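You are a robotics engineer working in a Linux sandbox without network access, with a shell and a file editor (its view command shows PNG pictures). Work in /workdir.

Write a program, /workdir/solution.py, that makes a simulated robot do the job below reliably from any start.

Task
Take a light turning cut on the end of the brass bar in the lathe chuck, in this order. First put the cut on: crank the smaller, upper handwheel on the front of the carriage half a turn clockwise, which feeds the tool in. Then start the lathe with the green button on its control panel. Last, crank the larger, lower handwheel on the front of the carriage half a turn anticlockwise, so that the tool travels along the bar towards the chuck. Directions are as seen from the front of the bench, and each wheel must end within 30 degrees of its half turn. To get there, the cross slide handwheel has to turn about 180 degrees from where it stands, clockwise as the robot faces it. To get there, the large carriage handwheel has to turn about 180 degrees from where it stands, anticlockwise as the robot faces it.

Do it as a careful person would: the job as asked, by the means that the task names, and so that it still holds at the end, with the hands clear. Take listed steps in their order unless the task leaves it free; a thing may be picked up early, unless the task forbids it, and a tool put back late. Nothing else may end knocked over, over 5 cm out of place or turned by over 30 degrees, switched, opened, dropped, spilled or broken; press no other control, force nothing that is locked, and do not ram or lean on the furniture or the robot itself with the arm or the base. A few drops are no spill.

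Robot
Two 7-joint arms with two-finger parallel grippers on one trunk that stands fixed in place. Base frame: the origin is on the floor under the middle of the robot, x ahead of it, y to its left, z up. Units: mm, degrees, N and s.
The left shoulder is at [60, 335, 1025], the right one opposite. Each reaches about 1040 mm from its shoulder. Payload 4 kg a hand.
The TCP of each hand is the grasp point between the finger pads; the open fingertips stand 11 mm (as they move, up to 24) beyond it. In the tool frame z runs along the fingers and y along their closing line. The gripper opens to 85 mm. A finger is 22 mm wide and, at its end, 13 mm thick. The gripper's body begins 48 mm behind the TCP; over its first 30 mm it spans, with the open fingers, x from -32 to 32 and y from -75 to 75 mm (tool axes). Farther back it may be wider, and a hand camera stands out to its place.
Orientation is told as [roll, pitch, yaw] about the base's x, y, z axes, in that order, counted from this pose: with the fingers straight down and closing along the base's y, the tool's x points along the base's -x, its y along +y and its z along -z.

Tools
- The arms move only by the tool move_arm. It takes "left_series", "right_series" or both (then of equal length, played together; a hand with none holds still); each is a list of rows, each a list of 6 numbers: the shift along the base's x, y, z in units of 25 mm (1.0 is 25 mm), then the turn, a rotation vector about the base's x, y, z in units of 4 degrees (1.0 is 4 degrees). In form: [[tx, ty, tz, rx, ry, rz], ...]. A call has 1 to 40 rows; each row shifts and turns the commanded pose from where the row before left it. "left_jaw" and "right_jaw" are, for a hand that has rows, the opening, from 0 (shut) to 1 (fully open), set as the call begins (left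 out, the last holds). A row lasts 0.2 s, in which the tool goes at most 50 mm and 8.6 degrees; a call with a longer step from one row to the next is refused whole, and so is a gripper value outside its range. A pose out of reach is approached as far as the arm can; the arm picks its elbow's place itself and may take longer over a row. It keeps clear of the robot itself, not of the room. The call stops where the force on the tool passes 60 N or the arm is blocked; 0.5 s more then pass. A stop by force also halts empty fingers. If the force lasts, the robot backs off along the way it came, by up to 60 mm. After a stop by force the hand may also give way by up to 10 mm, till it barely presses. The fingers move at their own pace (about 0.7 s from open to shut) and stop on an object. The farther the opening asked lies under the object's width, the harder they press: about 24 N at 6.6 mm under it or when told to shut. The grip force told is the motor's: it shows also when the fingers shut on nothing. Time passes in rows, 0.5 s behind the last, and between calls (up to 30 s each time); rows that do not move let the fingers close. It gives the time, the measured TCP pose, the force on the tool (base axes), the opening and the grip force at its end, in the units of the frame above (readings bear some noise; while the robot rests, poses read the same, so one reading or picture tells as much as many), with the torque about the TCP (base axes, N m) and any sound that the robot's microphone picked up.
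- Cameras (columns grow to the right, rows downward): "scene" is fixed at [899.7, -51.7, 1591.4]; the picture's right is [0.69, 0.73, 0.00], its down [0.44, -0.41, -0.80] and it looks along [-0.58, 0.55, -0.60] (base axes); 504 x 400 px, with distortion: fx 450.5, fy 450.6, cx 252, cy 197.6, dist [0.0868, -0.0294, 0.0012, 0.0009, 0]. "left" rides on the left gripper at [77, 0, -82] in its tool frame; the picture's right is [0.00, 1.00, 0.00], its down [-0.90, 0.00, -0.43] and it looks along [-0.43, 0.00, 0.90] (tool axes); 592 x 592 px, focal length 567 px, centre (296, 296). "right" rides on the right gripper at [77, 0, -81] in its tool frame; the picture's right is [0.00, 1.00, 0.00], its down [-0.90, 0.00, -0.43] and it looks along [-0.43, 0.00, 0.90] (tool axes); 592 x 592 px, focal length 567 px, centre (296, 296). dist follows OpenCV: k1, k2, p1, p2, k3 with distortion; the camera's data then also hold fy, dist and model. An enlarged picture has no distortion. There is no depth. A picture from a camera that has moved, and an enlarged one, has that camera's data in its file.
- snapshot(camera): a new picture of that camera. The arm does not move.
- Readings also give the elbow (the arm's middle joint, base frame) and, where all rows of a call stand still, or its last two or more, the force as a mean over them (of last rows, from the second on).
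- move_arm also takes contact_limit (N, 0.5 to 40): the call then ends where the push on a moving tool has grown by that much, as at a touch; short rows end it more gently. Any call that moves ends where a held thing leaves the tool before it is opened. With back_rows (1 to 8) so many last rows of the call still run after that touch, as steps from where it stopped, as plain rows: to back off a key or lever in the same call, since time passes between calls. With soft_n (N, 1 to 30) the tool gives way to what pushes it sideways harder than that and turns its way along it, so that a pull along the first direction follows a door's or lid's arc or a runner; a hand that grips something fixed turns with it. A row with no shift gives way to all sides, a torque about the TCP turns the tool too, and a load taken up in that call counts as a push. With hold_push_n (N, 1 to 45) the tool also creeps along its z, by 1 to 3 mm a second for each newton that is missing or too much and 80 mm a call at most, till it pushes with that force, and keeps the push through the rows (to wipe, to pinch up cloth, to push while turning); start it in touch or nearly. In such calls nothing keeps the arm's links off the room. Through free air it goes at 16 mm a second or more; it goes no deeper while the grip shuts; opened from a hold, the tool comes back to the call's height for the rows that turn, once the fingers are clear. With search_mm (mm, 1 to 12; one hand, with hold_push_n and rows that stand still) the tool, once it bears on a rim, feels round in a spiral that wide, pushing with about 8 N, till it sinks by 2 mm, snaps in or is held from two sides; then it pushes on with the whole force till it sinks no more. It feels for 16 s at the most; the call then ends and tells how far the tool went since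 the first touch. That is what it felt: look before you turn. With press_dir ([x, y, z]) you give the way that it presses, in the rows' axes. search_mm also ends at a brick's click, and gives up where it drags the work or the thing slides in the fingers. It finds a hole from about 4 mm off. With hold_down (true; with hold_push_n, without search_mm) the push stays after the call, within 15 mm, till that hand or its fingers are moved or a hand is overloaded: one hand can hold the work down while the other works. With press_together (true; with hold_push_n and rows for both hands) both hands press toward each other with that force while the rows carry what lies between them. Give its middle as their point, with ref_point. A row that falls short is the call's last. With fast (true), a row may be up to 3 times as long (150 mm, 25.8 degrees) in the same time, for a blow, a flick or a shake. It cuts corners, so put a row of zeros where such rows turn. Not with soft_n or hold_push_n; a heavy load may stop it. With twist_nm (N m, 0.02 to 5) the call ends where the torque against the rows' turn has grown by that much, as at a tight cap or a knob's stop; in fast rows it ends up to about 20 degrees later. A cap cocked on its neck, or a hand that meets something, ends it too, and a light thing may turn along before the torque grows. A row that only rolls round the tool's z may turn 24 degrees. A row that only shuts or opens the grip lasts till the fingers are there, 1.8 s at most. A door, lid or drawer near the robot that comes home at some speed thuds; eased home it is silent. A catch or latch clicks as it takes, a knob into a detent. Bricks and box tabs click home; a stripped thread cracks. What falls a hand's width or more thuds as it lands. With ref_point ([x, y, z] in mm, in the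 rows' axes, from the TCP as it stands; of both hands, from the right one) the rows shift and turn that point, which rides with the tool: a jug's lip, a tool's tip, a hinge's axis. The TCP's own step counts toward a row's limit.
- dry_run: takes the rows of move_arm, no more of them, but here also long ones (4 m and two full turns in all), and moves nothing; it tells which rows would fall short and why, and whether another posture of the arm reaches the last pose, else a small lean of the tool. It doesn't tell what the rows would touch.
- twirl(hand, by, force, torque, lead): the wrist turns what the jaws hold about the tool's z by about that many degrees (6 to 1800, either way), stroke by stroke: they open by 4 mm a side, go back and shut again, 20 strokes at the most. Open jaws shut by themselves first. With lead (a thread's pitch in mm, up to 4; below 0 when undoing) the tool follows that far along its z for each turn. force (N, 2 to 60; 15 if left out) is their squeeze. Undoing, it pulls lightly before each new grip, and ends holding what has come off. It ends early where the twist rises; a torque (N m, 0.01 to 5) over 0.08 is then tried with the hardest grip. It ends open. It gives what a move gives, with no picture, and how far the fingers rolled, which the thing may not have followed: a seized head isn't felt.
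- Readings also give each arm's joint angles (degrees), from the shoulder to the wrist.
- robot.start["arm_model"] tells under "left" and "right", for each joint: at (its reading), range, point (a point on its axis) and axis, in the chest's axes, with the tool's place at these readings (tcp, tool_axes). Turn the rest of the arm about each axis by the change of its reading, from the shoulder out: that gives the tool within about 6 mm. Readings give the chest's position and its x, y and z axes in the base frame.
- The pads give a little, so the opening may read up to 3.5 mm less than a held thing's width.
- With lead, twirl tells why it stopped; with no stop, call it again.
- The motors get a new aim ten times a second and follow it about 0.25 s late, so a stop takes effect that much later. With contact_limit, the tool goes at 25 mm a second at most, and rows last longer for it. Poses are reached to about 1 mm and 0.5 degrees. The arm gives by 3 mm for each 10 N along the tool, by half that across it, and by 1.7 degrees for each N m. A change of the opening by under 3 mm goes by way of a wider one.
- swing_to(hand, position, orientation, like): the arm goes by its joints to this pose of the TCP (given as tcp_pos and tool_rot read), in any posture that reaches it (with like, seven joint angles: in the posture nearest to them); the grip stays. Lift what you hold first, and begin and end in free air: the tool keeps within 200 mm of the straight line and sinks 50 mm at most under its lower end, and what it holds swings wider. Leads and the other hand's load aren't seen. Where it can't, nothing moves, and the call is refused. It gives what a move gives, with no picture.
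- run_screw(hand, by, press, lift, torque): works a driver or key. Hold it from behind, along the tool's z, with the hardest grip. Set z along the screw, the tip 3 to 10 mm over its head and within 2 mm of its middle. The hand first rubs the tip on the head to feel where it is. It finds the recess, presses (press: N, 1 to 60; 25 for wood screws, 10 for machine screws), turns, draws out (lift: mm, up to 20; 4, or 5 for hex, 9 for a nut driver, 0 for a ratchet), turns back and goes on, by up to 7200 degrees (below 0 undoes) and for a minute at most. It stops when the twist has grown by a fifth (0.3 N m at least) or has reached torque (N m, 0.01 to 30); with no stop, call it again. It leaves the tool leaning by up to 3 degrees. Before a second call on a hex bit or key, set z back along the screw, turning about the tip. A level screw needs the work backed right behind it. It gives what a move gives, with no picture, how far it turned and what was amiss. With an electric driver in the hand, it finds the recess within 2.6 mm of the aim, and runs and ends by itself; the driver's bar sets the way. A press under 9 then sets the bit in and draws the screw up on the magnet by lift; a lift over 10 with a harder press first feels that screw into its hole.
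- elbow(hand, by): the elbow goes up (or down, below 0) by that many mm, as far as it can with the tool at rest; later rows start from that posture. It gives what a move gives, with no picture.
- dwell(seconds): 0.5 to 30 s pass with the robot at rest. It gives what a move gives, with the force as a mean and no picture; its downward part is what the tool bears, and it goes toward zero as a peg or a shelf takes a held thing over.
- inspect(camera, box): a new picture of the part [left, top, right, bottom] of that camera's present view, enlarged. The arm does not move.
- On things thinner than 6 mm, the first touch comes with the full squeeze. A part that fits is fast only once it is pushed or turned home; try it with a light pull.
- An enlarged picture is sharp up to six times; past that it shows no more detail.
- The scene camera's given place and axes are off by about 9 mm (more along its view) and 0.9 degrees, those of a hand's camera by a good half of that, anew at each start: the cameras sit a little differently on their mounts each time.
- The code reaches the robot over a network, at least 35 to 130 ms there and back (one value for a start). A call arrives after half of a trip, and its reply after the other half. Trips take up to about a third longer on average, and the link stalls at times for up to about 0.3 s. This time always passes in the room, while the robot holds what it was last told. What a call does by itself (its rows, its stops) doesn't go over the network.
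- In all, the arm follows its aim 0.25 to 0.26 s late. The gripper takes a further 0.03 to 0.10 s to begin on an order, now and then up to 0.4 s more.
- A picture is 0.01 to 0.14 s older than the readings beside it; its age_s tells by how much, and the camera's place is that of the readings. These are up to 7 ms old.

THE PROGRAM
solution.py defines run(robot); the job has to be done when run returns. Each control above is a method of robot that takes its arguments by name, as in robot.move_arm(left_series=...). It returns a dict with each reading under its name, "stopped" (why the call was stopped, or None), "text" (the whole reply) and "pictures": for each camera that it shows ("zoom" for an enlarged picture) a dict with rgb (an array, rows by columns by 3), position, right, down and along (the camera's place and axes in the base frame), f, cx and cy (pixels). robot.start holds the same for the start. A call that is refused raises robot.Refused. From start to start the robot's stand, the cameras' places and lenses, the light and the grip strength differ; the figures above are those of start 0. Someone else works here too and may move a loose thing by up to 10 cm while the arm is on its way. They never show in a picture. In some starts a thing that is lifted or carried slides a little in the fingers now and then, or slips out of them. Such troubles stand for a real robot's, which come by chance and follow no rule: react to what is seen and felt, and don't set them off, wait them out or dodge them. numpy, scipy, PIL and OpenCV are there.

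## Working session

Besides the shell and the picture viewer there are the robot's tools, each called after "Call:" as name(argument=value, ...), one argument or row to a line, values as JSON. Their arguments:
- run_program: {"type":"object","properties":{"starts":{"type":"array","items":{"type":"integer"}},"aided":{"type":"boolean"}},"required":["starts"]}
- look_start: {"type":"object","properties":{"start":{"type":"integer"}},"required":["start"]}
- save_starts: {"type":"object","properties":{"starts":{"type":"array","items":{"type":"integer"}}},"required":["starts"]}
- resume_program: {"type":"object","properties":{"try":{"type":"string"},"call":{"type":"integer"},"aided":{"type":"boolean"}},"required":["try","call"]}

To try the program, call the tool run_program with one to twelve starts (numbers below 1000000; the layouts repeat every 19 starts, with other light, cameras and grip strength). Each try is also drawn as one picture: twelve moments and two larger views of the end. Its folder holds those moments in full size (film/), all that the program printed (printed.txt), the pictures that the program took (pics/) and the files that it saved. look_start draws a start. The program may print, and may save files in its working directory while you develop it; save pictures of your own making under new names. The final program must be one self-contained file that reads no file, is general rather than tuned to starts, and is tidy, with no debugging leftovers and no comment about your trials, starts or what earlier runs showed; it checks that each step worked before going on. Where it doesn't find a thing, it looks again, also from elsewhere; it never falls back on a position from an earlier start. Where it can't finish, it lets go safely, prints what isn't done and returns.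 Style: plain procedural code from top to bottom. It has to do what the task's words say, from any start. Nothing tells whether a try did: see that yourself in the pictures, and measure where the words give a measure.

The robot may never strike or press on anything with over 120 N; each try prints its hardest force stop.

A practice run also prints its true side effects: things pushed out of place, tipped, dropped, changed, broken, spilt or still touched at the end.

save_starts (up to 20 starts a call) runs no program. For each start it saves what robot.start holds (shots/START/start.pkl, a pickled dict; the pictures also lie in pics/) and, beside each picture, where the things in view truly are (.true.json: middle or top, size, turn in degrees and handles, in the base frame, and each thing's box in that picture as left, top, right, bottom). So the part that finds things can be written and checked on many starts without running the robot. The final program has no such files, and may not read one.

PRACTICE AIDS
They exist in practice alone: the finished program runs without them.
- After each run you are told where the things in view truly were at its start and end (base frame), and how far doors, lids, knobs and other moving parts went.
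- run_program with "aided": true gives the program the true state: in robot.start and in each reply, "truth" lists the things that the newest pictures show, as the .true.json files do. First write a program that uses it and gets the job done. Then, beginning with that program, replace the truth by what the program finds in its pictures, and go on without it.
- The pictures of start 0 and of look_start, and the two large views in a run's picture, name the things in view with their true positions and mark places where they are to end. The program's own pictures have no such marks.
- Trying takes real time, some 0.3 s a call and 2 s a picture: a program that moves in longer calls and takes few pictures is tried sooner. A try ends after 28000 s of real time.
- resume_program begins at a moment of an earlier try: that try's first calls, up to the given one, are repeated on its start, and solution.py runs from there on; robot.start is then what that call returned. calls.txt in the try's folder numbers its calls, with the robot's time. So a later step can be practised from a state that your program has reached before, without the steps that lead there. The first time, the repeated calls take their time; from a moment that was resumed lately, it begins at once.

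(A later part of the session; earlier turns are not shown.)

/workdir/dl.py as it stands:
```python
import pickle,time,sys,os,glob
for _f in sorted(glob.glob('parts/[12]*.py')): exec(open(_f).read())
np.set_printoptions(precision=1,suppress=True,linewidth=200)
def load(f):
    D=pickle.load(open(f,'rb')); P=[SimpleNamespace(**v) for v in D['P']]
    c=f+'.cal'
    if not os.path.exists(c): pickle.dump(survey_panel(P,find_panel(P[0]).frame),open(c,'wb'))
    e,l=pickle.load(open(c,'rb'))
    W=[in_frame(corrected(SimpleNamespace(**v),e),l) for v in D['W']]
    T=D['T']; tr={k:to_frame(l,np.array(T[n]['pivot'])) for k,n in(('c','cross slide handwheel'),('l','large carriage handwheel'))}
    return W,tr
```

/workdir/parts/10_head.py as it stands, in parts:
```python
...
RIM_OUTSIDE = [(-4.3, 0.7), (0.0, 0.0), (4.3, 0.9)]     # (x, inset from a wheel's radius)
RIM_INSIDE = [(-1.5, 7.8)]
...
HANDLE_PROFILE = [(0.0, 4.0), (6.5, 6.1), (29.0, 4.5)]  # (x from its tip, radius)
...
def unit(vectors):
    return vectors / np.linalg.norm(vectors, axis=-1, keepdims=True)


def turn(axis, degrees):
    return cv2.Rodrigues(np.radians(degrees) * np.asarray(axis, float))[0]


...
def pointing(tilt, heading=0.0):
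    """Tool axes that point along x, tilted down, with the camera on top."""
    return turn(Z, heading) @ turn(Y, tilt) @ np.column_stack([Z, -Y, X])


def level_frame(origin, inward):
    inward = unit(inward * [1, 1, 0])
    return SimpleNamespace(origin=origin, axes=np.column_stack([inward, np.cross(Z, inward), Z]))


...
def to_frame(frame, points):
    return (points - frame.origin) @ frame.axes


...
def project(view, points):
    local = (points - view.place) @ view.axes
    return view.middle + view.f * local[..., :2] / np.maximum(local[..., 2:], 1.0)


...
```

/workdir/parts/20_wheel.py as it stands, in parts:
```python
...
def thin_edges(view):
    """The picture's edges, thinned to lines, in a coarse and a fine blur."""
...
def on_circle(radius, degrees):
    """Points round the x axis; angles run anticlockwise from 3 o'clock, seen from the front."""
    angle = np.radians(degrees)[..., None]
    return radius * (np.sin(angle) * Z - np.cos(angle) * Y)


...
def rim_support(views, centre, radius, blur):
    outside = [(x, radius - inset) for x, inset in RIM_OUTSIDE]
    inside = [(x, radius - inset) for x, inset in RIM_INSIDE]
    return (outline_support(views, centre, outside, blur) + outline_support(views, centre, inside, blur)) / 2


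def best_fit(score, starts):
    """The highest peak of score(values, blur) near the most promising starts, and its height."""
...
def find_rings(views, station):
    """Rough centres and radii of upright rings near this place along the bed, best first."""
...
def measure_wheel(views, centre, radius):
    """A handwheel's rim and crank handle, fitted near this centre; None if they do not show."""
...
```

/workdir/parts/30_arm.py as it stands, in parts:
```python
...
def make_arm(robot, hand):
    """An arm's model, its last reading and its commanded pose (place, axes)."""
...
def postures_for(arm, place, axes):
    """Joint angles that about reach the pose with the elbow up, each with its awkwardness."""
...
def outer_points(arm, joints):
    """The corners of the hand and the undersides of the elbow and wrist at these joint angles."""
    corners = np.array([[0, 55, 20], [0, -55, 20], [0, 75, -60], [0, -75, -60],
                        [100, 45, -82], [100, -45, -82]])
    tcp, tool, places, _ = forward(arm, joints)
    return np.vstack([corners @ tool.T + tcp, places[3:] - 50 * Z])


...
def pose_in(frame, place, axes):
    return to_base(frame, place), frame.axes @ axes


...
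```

```bash
cd /workdir && cat > t_w2.py <<'E'
from dl import *
def loadw(f):
    V,st=pickle.load(open(f,'rb')); V=[SimpleNamespace(**v) for v in V]
    for v in V: v.edges=thin_edges(v)
    return V,st
def draw(V,ws,out):
    ims=[]
    for v in V:
        c=project(v,np.mean([w.centre for w in ws],axis=0)-15*X); o=(c-150).round()
        im=cv2.warpAffine(v.rgb[...,::-1],np.array([[2,0,-2*o[0]+.5],[0,2,-2*o[1]+.5]]),(600,600),flags=cv2.INTER_CUBIC)
        im=(255*(im/255)**0.7).astype(np.uint8)
        ring=on_circle(1.0,np.arange(0,360,7.5))
        for w in ws:
            for org,prof in ((w.centre,[(x,w.radius-i) for x,i in RIM_OUTSIDE]),(w.centre,[(x,w.radius-i) for x,i in RIM_INSIDE]),(w.tip,HANDLE_PROFILE)):
                h=cv2.convexHull(project(v,np.vstack([org+x*X+r*ring for x,r in prof])).astype(np.float32))[:,0]
                for p in h[::2]: cv2.circle(im,tuple(((p-o)*2).round().astype(int).tolist()),1,(0,255,0),-1)
        ims.append(im)
    cv2.imwrite(out,np.hstack(ims))
if __name__=='__main__':
    for f in sys.argv[1:]:
        V,st=loadw(f); R=find_rings(V,st); print(f,R)
        ws=[measure_wheel(V,*r) for r in R[:2]]
    draw(V,[w for w in ws if w],'/tmp/d.png')
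E
python t_w2.py runs/013_start2/w58.pkl runs/013_start1/w239.pkl
```

```text
Traceback (most recent call last):
  File "/workdir/t_w2.py", line 21, in <module>
    V,st=loadw(f); R=find_rings(V,st); print(f,R)
         ~~~~~^^^
  File "/workdir/t_w2.py", line 3, in loadw
    V,st=pickle.load(open(f,'rb')); V=[SimpleNamespace(**v) for v in V]
                     ~~~~^^^^^^^^
FileNotFoundError: [Errno 2] No such file or directory: 'runs/013_start2/w58.pkl'
```

View /tmp/d.png

```text
The path /tmp/d.png does not exist. Please provide a valid path.
```

```bash
cd /workdir && python t_w2.py runs/013_start2/w59.pkl runs/013_start1/w56.pkl runs/013_start1/w240.pkl
```

```text
[0.64, 0.61]
runs/013_start2/w59.pkl [(array([ -35., -350.,   66.]), np.float64(27.0)), (array([  -5., -338.,  -18.]), np.float64(39.0))]
wheel [ -36.  -349.9   65.4] 29.7 tip [-38.8 -23.8   0.2] angle 0.4 scores 0.63 0.62
wheel [  -1.5 -339.5  -16.1] 37.2 tip [-44.9   2.6  35.7] angle 94.1 scores 0.42 0.71
[0.64, 0.61]
runs/013_start1/w56.pkl [(array([ -35., -351.,   66.]), np.float64(27.0)), (array([ -10., -337.,  -14.]), np.float64(39.0))]
wheel [ -36.3 -350.7   65.5] 29.8 tip [-39.1 -24.    0. ] angle 0.1 scores 0.62 0.63
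wheel [  -9.3 -337.2  -10.7] 35.8 tip [-37.5  -0.3  30.1] angle 89.4 scores 0.43 0.68
[0.66, 0.56]
runs/013_start1/w240.pkl [(array([ -35., -341.,   66.]), np.float64(27.0)), (array([  -5., -329.,  -12.]), np.float64(36.0))]
wheel [ -36.3 -340.8   65.5] 29.8 tip [-39.2  23.8   3.6] angle 171.4 scores 0.63 0.55
wheel [  -2.6 -327.2  -14.5] 39.9 tip [-46.3   0.5 -31.8] angle -90.9 scores 0.53 0.38
```

View /tmp/d.png

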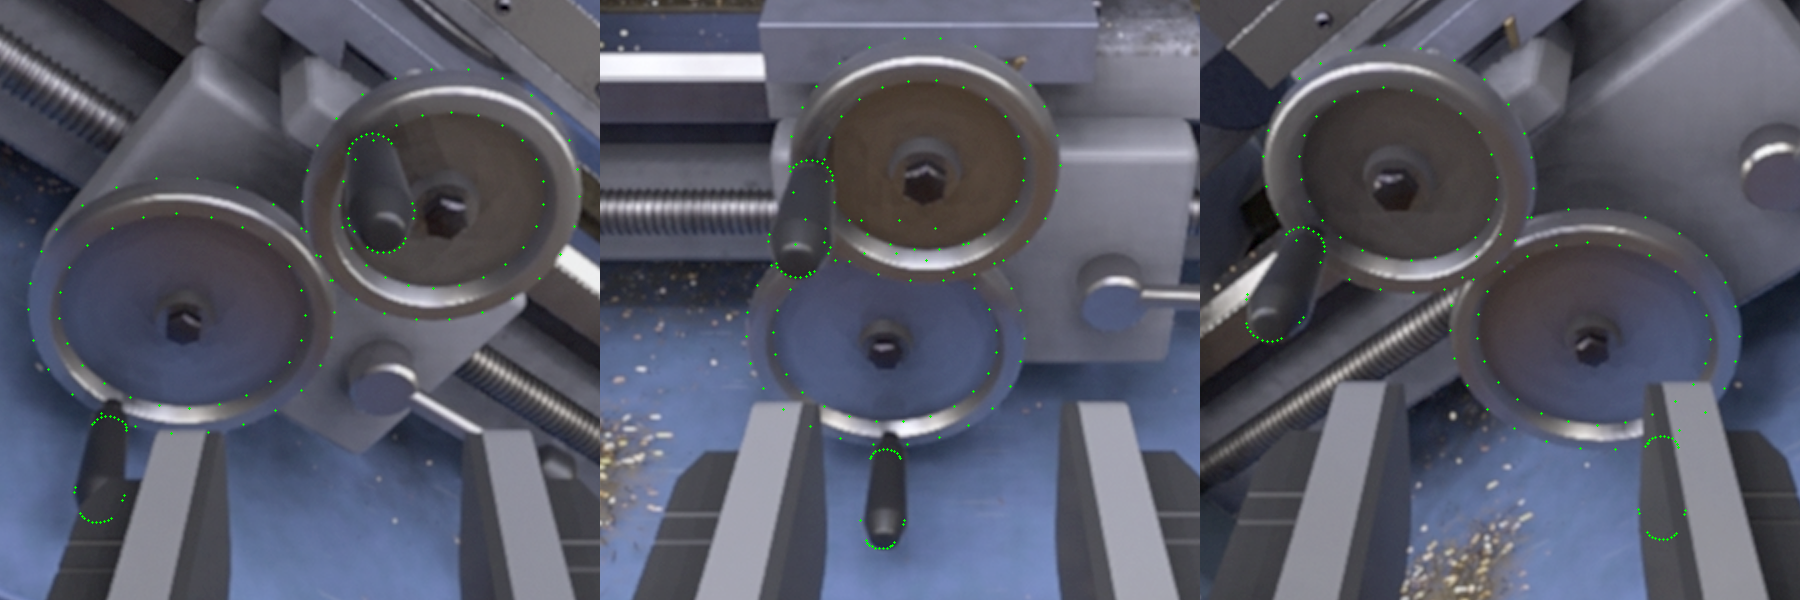

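```bash
cd /workdir && cat > t_w3.py <<'E'
from t_w2 import *
sets=[]
for f in sorted(glob.glob('runs/01*/w*.pkl')): sets.append((f,)+loadw(f))
for f in sorted(glob.glob('runs/00[78]*/data.pkl')):
    W,tr=load(f)
    if len(W)<5: continue
    for v in W: v.edges=thin_edges(v)
    sets.append((f,[W[1],W[2],W[-2]],-345))
np.set_printoptions(precision=1)
for f,V,st in sets:
    R=sorted(find_rings(V,st)[:2],key=lambda r:r[0][2])
    for centre,radius in R[:1]:
        sight = np.mean([unit(centre - view.place) for view in V], axis=0)
        t=time.time()
        starts=[np.append(centre + deeper * sight + left * Y + up * Z, radius + wider) for deeper, left, up, wider
              in product((-8,-4, 0,4,8), (-2, 0, 2), (-4,-2, 0, 2,4), (-1.5, 0, 1.5,3,4.5))]
        sc=np.array([rim_support(V,s[:3],s[3],2.5) for s in starts])
        print(f,centre,radius,'%.1fs'%(time.time()-t))
        for k in np.argsort(-sc)[:5]:
            r,s=best_fit(lambda trial, blur: rim_support(V, trial[:3], trial[3], blur),[starts[k]])
            print('    ',starts[k],'%.3f'%sc[k],r,'%.3f coarse %.3f'%(s,rim_support(V,r[:3],r[3],2.5)))
E
python t_w3.py | grep -v '^\[0'
```

```text
runs/013_start0/w145.pkl [  -5. -338.  -12.] 36.0 0.7s
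     [  -2.  -337.9  -16.2   39. ] 0.862 [  -2.7 -337.   -14.7   39.7] 0.630 coarse 0.920
     [  -2.  -337.9  -14.2   39. ] 0.846 [  -2.8 -337.   -14.6   39.7] 0.630 coarse 0.919
     [  -2.  -337.9  -18.2   37.5] 0.831 [  -2.4 -339.6  -16.5   37.3] 0.457 coarse 0.850
     [  -5. -338.  -14.   39.] 0.829 [  -2.8 -337.   -14.7   39.7] 0.630 coarse 0.920
     [   1.1 -335.8  -20.4   37.5] 0.829 [   1.1 -335.1  -20.7   37.5] 0.401 coarse 0.814
runs/013_start0/w67.pkl [  -5. -338.  -16.] 39.0 0.5s
     [  -1.9 -337.9  -14.2   39. ] 0.918 [  -2.  -337.1  -14.9   39.8] 0.663 coarse 0.977
     [  -1.9 -337.9  -16.2   39. ] 0.901 [  -1.8 -337.1  -15.    39.8] 0.662 coarse 0.978
     [  -1.9 -335.9  -14.2   39. ] 0.901 [  -1.9 -337.1  -14.9   39.8] 0.662 coarse 0.978
     [   1.2 -337.8  -20.3   37.5] 0.896 [   1.8 -335.2  -20.7   37.5] 0.443 coarse 0.882
     [  -1.9 -339.9  -16.2   37.5] 0.895 [  -1.5 -339.5  -16.7   37.5] 0.475 coarse 0.904
runs/013_start1/w134.pkl [  -5. -337.  -12.] 36.0 0.9s
     [  -1.9 -336.9  -14.2   39. ] 0.801 [  -2.4 -337.3  -14.7   39.8] 0.572 coarse 0.843
     [  -1.9 -336.9  -16.2   39. ] 0.787 [  -2.3 -337.2  -14.7   39.8] 0.572 coarse 0.843
     [  -1.9 -336.9  -14.2   40.5] 0.784 [  -2.3 -337.2  -14.7   39.9] 0.571 coarse 0.843
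     [   1.2 -336.8  -16.3   40.5] 0.776 [  -2.4 -337.2  -14.6   39.8] 0.572 coarse 0.842
     [   1.2 -336.8  -16.3   39. ] 0.776 [  -2.4 -337.2  -14.7   39.8] 0.571 coarse 0.843
runs/013_start1/w240.pkl [  -5. -329.  -12.] 36.0 0.9s
     [  -1.9 -326.8  -14.2   39. ] 0.727 [  -2.6 -327.3  -14.5   39.9] 0.531 coarse 0.761
     [   1.2 -326.5  -18.3   39. ] 0.727 [  -2.6 -327.3  -14.5   39.9] 0.531 coarse 0.762
     [   1.2 -326.5  -16.3   39. ] 0.725 [  -2.6 -327.2  -14.5   39.9] 0.531 coarse 0.762
     [  -1.9 -326.8  -16.2   39. ] 0.707 [  -2.6 -327.3  -14.5   39.9] 0.531 coarse 0.761
     [   1.2 -326.5  -20.3   37.5] 0.703 [  -2.6 -327.3  -14.5   39.9] 0.531 coarse 0.762
runs/013_start1/w56.pkl [ -10. -337.  -14.] 39.0 0.8s
     [  -3.9 -336.8  -14.4   39. ] 0.805 [  -2.1 -337.2  -14.8   39.8] 0.601 coarse 0.895
     [  -3.9 -336.8  -14.4   40.5] 0.776 [  -2.1 -337.3  -14.8   39.8] 0.601 coarse 0.895
     [  -3.9 -334.8  -14.4   37.5] 0.775 [  -2.1 -337.2  -14.8   39.8] 0.601 coarse 0.895
     [  -3.9 -338.8  -14.4   37.5] 0.771 [  -1.7 -339.9  -15.9   37.4] 0.429 coarse 0.823
     [  -3.9 -338.8  -14.4   39. ] 0.770 [  -2.  -337.3  -14.8   39.8] 0.601 coarse 0.896
runs/013_start2/w59.pkl [  -5. -338.  -18.] 39.0 0.9s
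     [  -2.  -339.9  -16.3   37.5] 0.804 [  -1.7 -339.6  -16.    37.2] 0.421 coarse 0.823
     [   1.  -337.9  -18.6   37.5] 0.802 [  -0.2 -337.1  -19.4   36.7] 0.402 coarse 0.818
     [   1.  -337.9  -20.6   37.5] 0.795 [  -1.1 -336.8  -18.7   36.7] 0.405 coarse 0.806
     [   1.  -339.9  -18.6   37.5] 0.791 [  -1.7 -339.6  -16.    37.2] 0.421 coarse 0.824
     [   1.  -335.9  -20.6   37.5] 0.786 [  -1.2 -336.8  -18.6   36.7] 0.405 coarse 0.805
runs/013_start2/w82.pkl [ -10. -338.  -14.] 39.0 1.9s
     [  -3.7 -339.8  -14.5   37.5] 0.813 [  -2.1 -339.8  -15.4   37.1] 0.423 coarse 0.832
     [  -3.7 -337.8  -14.5   39. ] 0.809 [  -2.3 -336.9  -14.4   39.7] 0.582 coarse 0.878
     [  -3.7 -335.8  -14.5   39. ] 0.803 [  -2.3 -336.9  -14.4   39.7] 0.582 coarse 0.877
     [  -3.7 -337.8  -14.5   37.5] 0.792 [  -2.3 -336.9  -14.4   39.7] 0.582 coarse 0.877
     [  -3.7 -335.8  -14.5   37.5] 0.790 [  -2.8 -334.1  -13.3   37.3] 0.400 coarse 0.787
runs/008_start0/data.pkl [ -10. -337.  -14.] 39.0 1.0s
     [  -4.2 -337.   -14.7   39. ] 0.853 [  -3.1 -337.2  -14.6   39.9] 0.646 coarse 0.913
     [  -4.2 -339.   -16.7   37.5] 0.817 [  -2.9 -339.7  -16.4   37.5] 0.454 coarse 0.855
     [  -4.2 -339.   -14.7   37.5] 0.811 [  -2.9 -339.6  -16.4   37.5] 0.454 coarse 0.855
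     [  -4.2 -337.   -14.7   40.5] 0.804 [  -3.2 -337.1  -14.5   39.8] 0.647 coarse 0.916
     [  -4.2 -335.   -14.7   37.5] 0.795 [  -3.3 -334.4  -15.6   37.5] 0.425 coarse 0.803
runs/008_start35/data.pkl [ -10. -337.  -14.] 39.0 0.8s
     [  -4.1 -337.   -14.7   39. ] 0.796 [  -3.3 -336.8  -14.5   39.9] 0.590 coarse 0.867
     [  -4.1 -339.   -16.7   37.5] 0.791 [  -3.4 -339.7  -15.8   37.2] 0.431 coarse 0.828
     [  -4.1 -339.   -14.7   37.5] 0.791 [  -3.4 -339.6  -15.9   37.2] 0.431 coarse 0.828
     [  -4.1 -337.   -14.7   40.5] 0.781 [  -3.4 -336.8  -14.5   39.9] 0.590 coarse 0.866
     [  -4.1 -337.   -16.7   37.5] 0.763 [  -3.3 -339.6  -15.9   37.2] 0.431 coarse 0.828
```

```bash
cd /workdir && cat > t_press.py <<'E'
import pickle,glob
for _f in sorted(glob.glob('parts/*.py')): exec(open(_f).read())
np.set_printoptions(precision=0,suppress=True,linewidth=200)
for n in (0,1,2):
    st=pickle.load(open(f'shots/{n}/start.pkl','rb'))
    T={t['name']:t for t in __import__('json').load(open(f'shots/{n}/pics/000_scene.true.json'))['things']}
    g=T['green start button']; lathe=level_frame(np.array(g['handles'][0]),np.array(g['axis']))
    arm=make_arm(SimpleNamespace(start=st),'left')
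    print('START',n)
    for tilt,heading,roll in product((15,25,35,45,50),(0,-20,-35,20,35),(0,90,135,180,225,270)):
        ax=pointing(tilt,heading)@turn(Z,roll)
        pose=pose_in(lathe,-65*X-26*ax[:,2],ax)
        P=postures_for(arm,*pose)
        if P and (n==0 or (heading==0 and roll in(0,180))):
            j,c=min(P,key=lambda p:p[1])
            pts=to_frame(lathe,outer_points(arm,j))
            if c<1.0: print(tilt,heading,roll,j,'%.2f'%c,'front',pts[:,0].max().round(),'low',pts[:,2].min().round())
E
python t_press.py
```

```text
START 0
15 -20 0 [-97.  43.   0. 140.  71. -76.   3.] 0.36 front -55.0 low -6.0
15 -20 90 [-97.  43.   0. 140.  71. -76.  93.] 0.42 front -60.0 low -51.0
15 -20 135 [ -97.   43.    0.  140. -109.   76.  -42.] 0.44 front -70.0 low -71.0
15 -20 180 [ -97.   43.    0.  140. -109.   76.    3.] 0.43 front -55.0 low -68.0
15 -20 225 [ -97.   43.    0.  140. -109.   76.   48.] 0.45 front -51.0 low -71.0
15 -20 270 [-97.  43.   0. 140.  71. -76. -87.] 0.41 front -60.0 low -51.0
15 -35 0 [-100.   44.    0.  124.   93.  -75.  -12.] 0.13 front -41.0 low -6.0
15 -35 90 [-100.   44.    0.  124.   93.  -75.   78.] 0.16 front -61.0 low -52.0
15 -35 135 [-100.   44.    0.  124.  -87.   75.  -57.] 0.13 front -59.0 low -71.0
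15 -35 180 [-100.   44.    0.  124.  -87.   75.  -12.] 0.12 front -41.0 low -68.0
15 -35 225 [-100.   44.    0.  124.  -87.   75.   33.] 0.12 front -42.0 low -71.0
15 -35 270 [-100.   44.    0.  124.  -87.   75.   78.] 0.15 front -61.0 low -51.0
25 -20 0 [-93.  32.  -0. 138.  73. -61. -11.] 0.23 front -55.0 low 2.0
25 -20 90 [-93.  32.  -0. 138.  73. -61.  79.] 0.27 front -51.0 low -47.0
25 -20 135 [ -93.   32.   -0.  138. -107.   61.  -56.] 0.31 front -71.0 low -47.0
25 -20 180 [ -93.   32.   -0.  138. -107.   61.  -11.] 0.30 front -54.0 low -45.0
25 -20 225 [ -93.   32.   -0.  138. -107.   61.   34.] 0.30 front -44.0 low -47.0
25 -20 270 [ -93.   32.   -0.  138.   73.  -61. -101.] 0.31 front -52.0 low -47.0
25 -35 0 [-96.  35.   0. 124.  96. -65. -23.] 0.12 front -41.0 low 2.0
25 -35 90 [-96.  35.   0. 124.  96. -65.  67.] 0.14 front -54.0 low -47.0
25 -35 135 [-96.  35.   0. 124. -84.  65. -68.] 0.12 front -63.0 low -47.0
25 -35 180 [-96.  35.   0. 124. -84.  65. -23.] 0.10 front -41.0 low -45.0
25 -35 225 [-96.  35.   0. 124. -84.  65.  22.] 0.10 front -37.0 low -47.0
25 -35 270 [-96.  35.   0. 124. -84.  65.  67.] 0.12 front -53.0 low -47.0
35 -20 0 [-88.  23.  -0. 133.  81. -47. -29.] 0.12 front -54.0 low 3.0
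35 -20 90 [-88.  23.  -0. 133.  81. -47.  61.] 0.14 front -43.0 low -42.0
35 -20 135 [-88.  23.  -0. 133. -99.  47. -74.] 0.19 front -65.0 low -28.0
35 -20 180 [-88.  23.  -0. 133. -99.  47. -29.] 0.16 front -54.0 low -20.0
35 -20 225 [-88.  23.  -0. 133. -99.  47.  16.] 0.16 front -38.0 low -28.0
35 -20 270 [-88.  23.  -0. 133. -99.  47.  61.] 0.17 front -43.0 low -41.0
35 -35 0 [-92.  28.   0. 121. 103. -56. -37.] 0.13 front -41.0 low 3.0
35 -35 90 [-92.  28.   0. 121. 103. -56.  53.] 0.14 front -46.0 low -42.0
35 -35 135 [-92.  28.   0. 121. -77.  56. -82.] 0.11 front -68.0 low -28.0
35 -35 180 [-92.  28.   0. 121. -77.  56. -37.] 0.08 front -40.0 low -20.0
35 -35 225 [-92.  28.   0. 121. -77.  56.   8.] 0.07 front -31.0 low -28.0
35 -35 270 [-92.  28.   0. 121. -77.  56.  53.] 0.08 front -46.0 low -41.0
35 35 0 [-33.  20.   0. 140. -62. -43.  22.] 0.31 front -42.0 low 3.0
35 35 90 [ -4.  24.  37. 140. -50. -31.  98.] 0.41 front -41.0 low -45.0
35 35 135 [-33.  20.   0. 140. 118.  43. -23.] 0.44 front -33.0 low -28.0
35 35 180 [-33.  20.   0. 140. 118.  43.  22.] 0.44 front -42.0 low -20.0
35 35 225 [ -33.   20.    0.  140.  -62.  -43. -113.] 0.43 front -69.0 low -28.0
35 35 270 [-33.  20.   0. 140. -62. -43. -68.] 0.34 front -47.0 low -41.0
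45 0 0 [-69.  12.   0. 136.  59. -20. -40.] 0.14 front -73.0 low 4.0
45 0 90 [-69.  12.   0. 136.  59. -20.  50.] 0.14 front -34.0 low -35.0
45 0 135 [-69.  12.   0. 136.  59. -20.  95.] 0.20 front -45.0 low -23.0
45 0 180 [ -69.   12.    0.  136. -121.   20.  -40.] 0.28 front -73.0 low 5.0
45 0 225 [ -28.   17.   49.  136. -109.   33.   -9.] 0.27 front -36.0 low -26.0
45 0 270 [-109.   17.  -49.  136.   11.  -10.  -81.] 0.24 front -41.0 low -32.0
45 -20 0 [-82.  18.  -0. 127.  99. -37. -54.] 0.12 front -54.0 low 4.0
45 -20 90 [-82.  18.  -0. 127.  99. -37.  36.] 0.11 front -36.0 low -35.0
45 -20 135 [-82.  18.  -0. 127.  99. -37.  81.] 0.15 front -60.0 low -23.0
45 -20 180 [-82.  18.  -0. 127. -81.  37. -54.] 0.09 front -53.0 low 5.0
45 -20 225 [-82.  18.  -0. 127. -81.  37.  -9.] 0.07 front -33.0 low -23.0
45 -20 270 [-82.  18.  -0. 127. -81.  37.  36.] 0.08 front -36.0 low -34.0
45 -35 0 [-61.  26.  33. 117. 107. -62. -49.] 0.17 front -35.0 low 1.0
45 -35 90 [-61.  26.  33. 117. 107. -62.  41.] 0.16 front -35.0 low -38.0
45 -35 135 [ -86.   23.    0.  117.  -65.   49. -100.] 0.13 front -71.0 low -23.0
45 -35 180 [-86.  23.   0. 117. -65.  49. -55.] 0.06 front -40.0 low 5.0
45 -35 225 [-86.  23.   0. 117. -65.  49. -10.] 0.05 front -27.0 low -23.0
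45 -35 270 [-86.  23.   0. 117. -65.  49.  35.] 0.05 front -40.0 low -34.0
45 20 0 [-50.  12.  -0. 137. -41. -16.  29.] 0.15 front -54.0 low 4.0
45 20 90 [ -8.  17.  51. 137.  19. -13.  57.] 0.22 front -27.0 low -38.0
45 20 135 [ -8.  17.  51. 137.  19. -13. 102.] 0.28 front -24.0 low -26.0
45 20 180 [-92.  17. -51. 137. 117.  28.  54.] 0.37 front -63.0 low 7.0
45 20 225 [ -50.   12.   -0.  137.  -41.  -16. -106.] 0.24 front -60.0 low -23.0
45 20 270 [-50.  12.  -0. 137. -41. -16. -61.] 0.17 front -36.0 low -35.0
45 35 0 [-38.  15.   0. 132. -84. -28.  51.] 0.11 front -41.0 low 4.0
45 35 90 [-38.  15.   0. 132.  96.  28. -39.] 0.13 front -41.0 low -35.0
45 35 135 [-38.  15.   0. 132.  96.  28.   6.] 0.12 front -28.0 low -23.0
45 35 180 [-38.  15.   0. 132.  96.  28.  51.] 0.13 front -41.0 low 4.0
45 35 225 [-38.  15.   0. 132. -84. -28. -84.] 0.14 front -72.0 low -23.0
45 35 270 [-38.  15.   0. 132. -84. -28. -39.] 0.10 front -40.0 low -34.0
50 0 0 [-67.  11.  -0. 131.  90. -14. -73.] 0.13 front -62.0 low 4.0
50 0 90 [-67.  11.  -0. 131.  90. -14.  17.] 0.10 front -31.0 low -31.0
50 0 135 [-67.  11.  -0. 131.  90. -14.  62.] 0.12 front -43.0 low -20.0
50 0 180 [-67.  11.  -0. 131. -90.  14. -73.] 0.13 front -72.0 low 5.0
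50 0 225 [-67.  11.  -0. 131. -90.  14. -28.] 0.10 front -42.0 low -20.0
50 0 270 [-67.  11.  -0. 131. -90.  14.  17.] 0.10 front -30.0 low -31.0
50 -20 0 [-78.  16.  -0. 123. -68.  34. 110.] 0.16 front -46.0 low 5.0
50 -20 90 [-78.  16.  -0. 123. 112. -34.  20.] 0.14 front -33.0 low -31.0
50 -20 135 [-78.  16.  -0. 123. 112. -34.  65.] 0.16 front -57.0 low -20.0
50 -20 180 [-78.  16.  -0. 123. -68.  34. -70.] 0.08 front -53.0 low 5.0
50 -20 225 [-78.  16.  -0. 123. -68.  34. -25.] 0.05 front -30.0 low -20.0
50 -20 270 [-78.  16.  -0. 123. -68.  34.  20.] 0.05 front -32.0 low -31.0
50 -35 0 [-83.  22.   0. 115. -57.  47. 115.] 0.17 front -36.0 low 5.0
50 -35 90 [-57.  25.  34. 115. 112. -59.  33.] 0.18 front -32.0 low -34.0
50 -35 135 [ -83.   22.    0.  115.  -57.   47. -110.] 0.15 front -69.0 low -20.0
50 -35 180 [-83.  22.   0. 115. -57.  47. -65.] 0.06 front -40.0 low 5.0
50 -35 225 [-83.  22.   0. 115. -57.  47. -20.] 0.04 front -25.0 low -20.0
50 -35 270 [-83.  22.   0. 115. -57.  47.  25.] 0.04 front -37.0 low -31.0
50 20 0 [-51.  11.  -0. 132. -80.  -9.  69.] 0.11 front -47.0 low 5.0
50 20 90 [-51.  11.  -0. 132. 100.   9. -21.] 0.13 front -33.0 low -31.0
50 20 135 [-51.  11.  -0. 132. 100.   9.  24.] 0.13 front -31.0 low -20.0
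50 20 180 [-51.  11.  -0. 132. 100.   9.  69.] 0.15 front -54.0 low 5.0
50 20 225 [-51.  11.  -0. 132. -80.  -9. -66.] 0.11 front -57.0 low -20.0
50 20 270 [-51.  11.  -0. 132. -80.  -9. -21.] 0.09 front -33.0 low -31.0
50 35 0 [ -41.   14.   -0.  128. -103.  -24.   72.] 0.14 front -37.0 low 5.0
50 35 90 [-41.  14.  -0. 128.  77.  24. -18.] 0.06 front -38.0 low -31.0
50 35 135 [-41.  14.  -0. 128.  77.  24.  27.] 0.06 front -26.0 low -20.0
50 35 180 [-41.  14.  -0. 128.  77.  24.  72.] 0.09 front -41.0 low 5.0
50 35 225 [ -41.   14.   -0.  128. -103.  -24.  -63.] 0.13 front -70.0 low -20.0
50 35 270 [ -41.   14.   -0.  128. -103.  -24.  -18.] 0.11 front -37.0 low -31.0
START 1
15 0 0 [ 12.  47.   0. 111. -14. -54.   6.] 0.03 front -71.0 low -6.0
15 0 180 [ -22.   62.  -54.  111.  -20.  -66. -129.] 0.45 front -77.0 low -59.0
25 0 0 [ 11.  42.  -0. 106. -19. -34.  11.] 0.03 front -71.0 low 3.0
25 0 180 [ -15.   49.  -41.  106.  -35.  -46. -131.] 0.36 front -76.0 low -38.0
35 0 0 [ 11.  38.  -0.  99. -37. -14.  30.] 0.03 front -70.0 low 4.0
35 0 180 [ 37.  46.  43.  99.  48. -18. 107.] 0.23 front -64.0 low -26.0
45 0 0 [ 10.  38.  -0.  88.  38.  11. -44.] 0.04 front -70.0 low 4.0
45 0 180 [  -4.   40.  -23.   88. -109.  -21.  -69.] 0.18 front -73.0 low 8.0
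50 0 0 [  9.  39.  -0.  82.  18.  20. -24.] 0.03 front -58.0 low 4.0
50 0 180 [ -14.   45.  -42.   82. -111.  -36.  -59.] 0.25 front -75.0 low 11.0
START 2
15 0 0 [ 15.  43.   0. 129. -16. -68.   2.] 0.05 front -71.0 low -6.0
15 0 180 [ 53.  59.  55. 129.  -1. -61. 133.] 0.50 front -64.0 low -78.0
25 0 0 [ 14.  35.  -0. 125. -18. -46.   7.] 0.03 front -71.0 low 3.0
25 0 180 [ 55.  53.  62. 125.  18. -46. 124.] 0.43 front -62.0 low -54.0
35 0 0 [ 13.  30.   0. 118. -27. -24.  18.] 0.02 front -70.0 low 4.0
35 0 180 [ -21.   39.  -50.  118.  -52.  -44. -123.] 0.31 front -78.0 low -14.0
45 0 0 [ 12.  28.   0. 108. -86.  -9.  77.] 0.10 front -69.0 low 5.0
45 0 180 [ 12.  28.   0. 108.  94.   9.  77.] 0.11 front -70.0 low 4.0
50 0 0 [ 12.  28.  -0. 103.  38.  12. -47.] 0.03 front -58.0 low 5.0
50 0 180 [ -8.  31. -28. 103.  70.  23. 108.] 0.17 front -74.0 low 8.0
```

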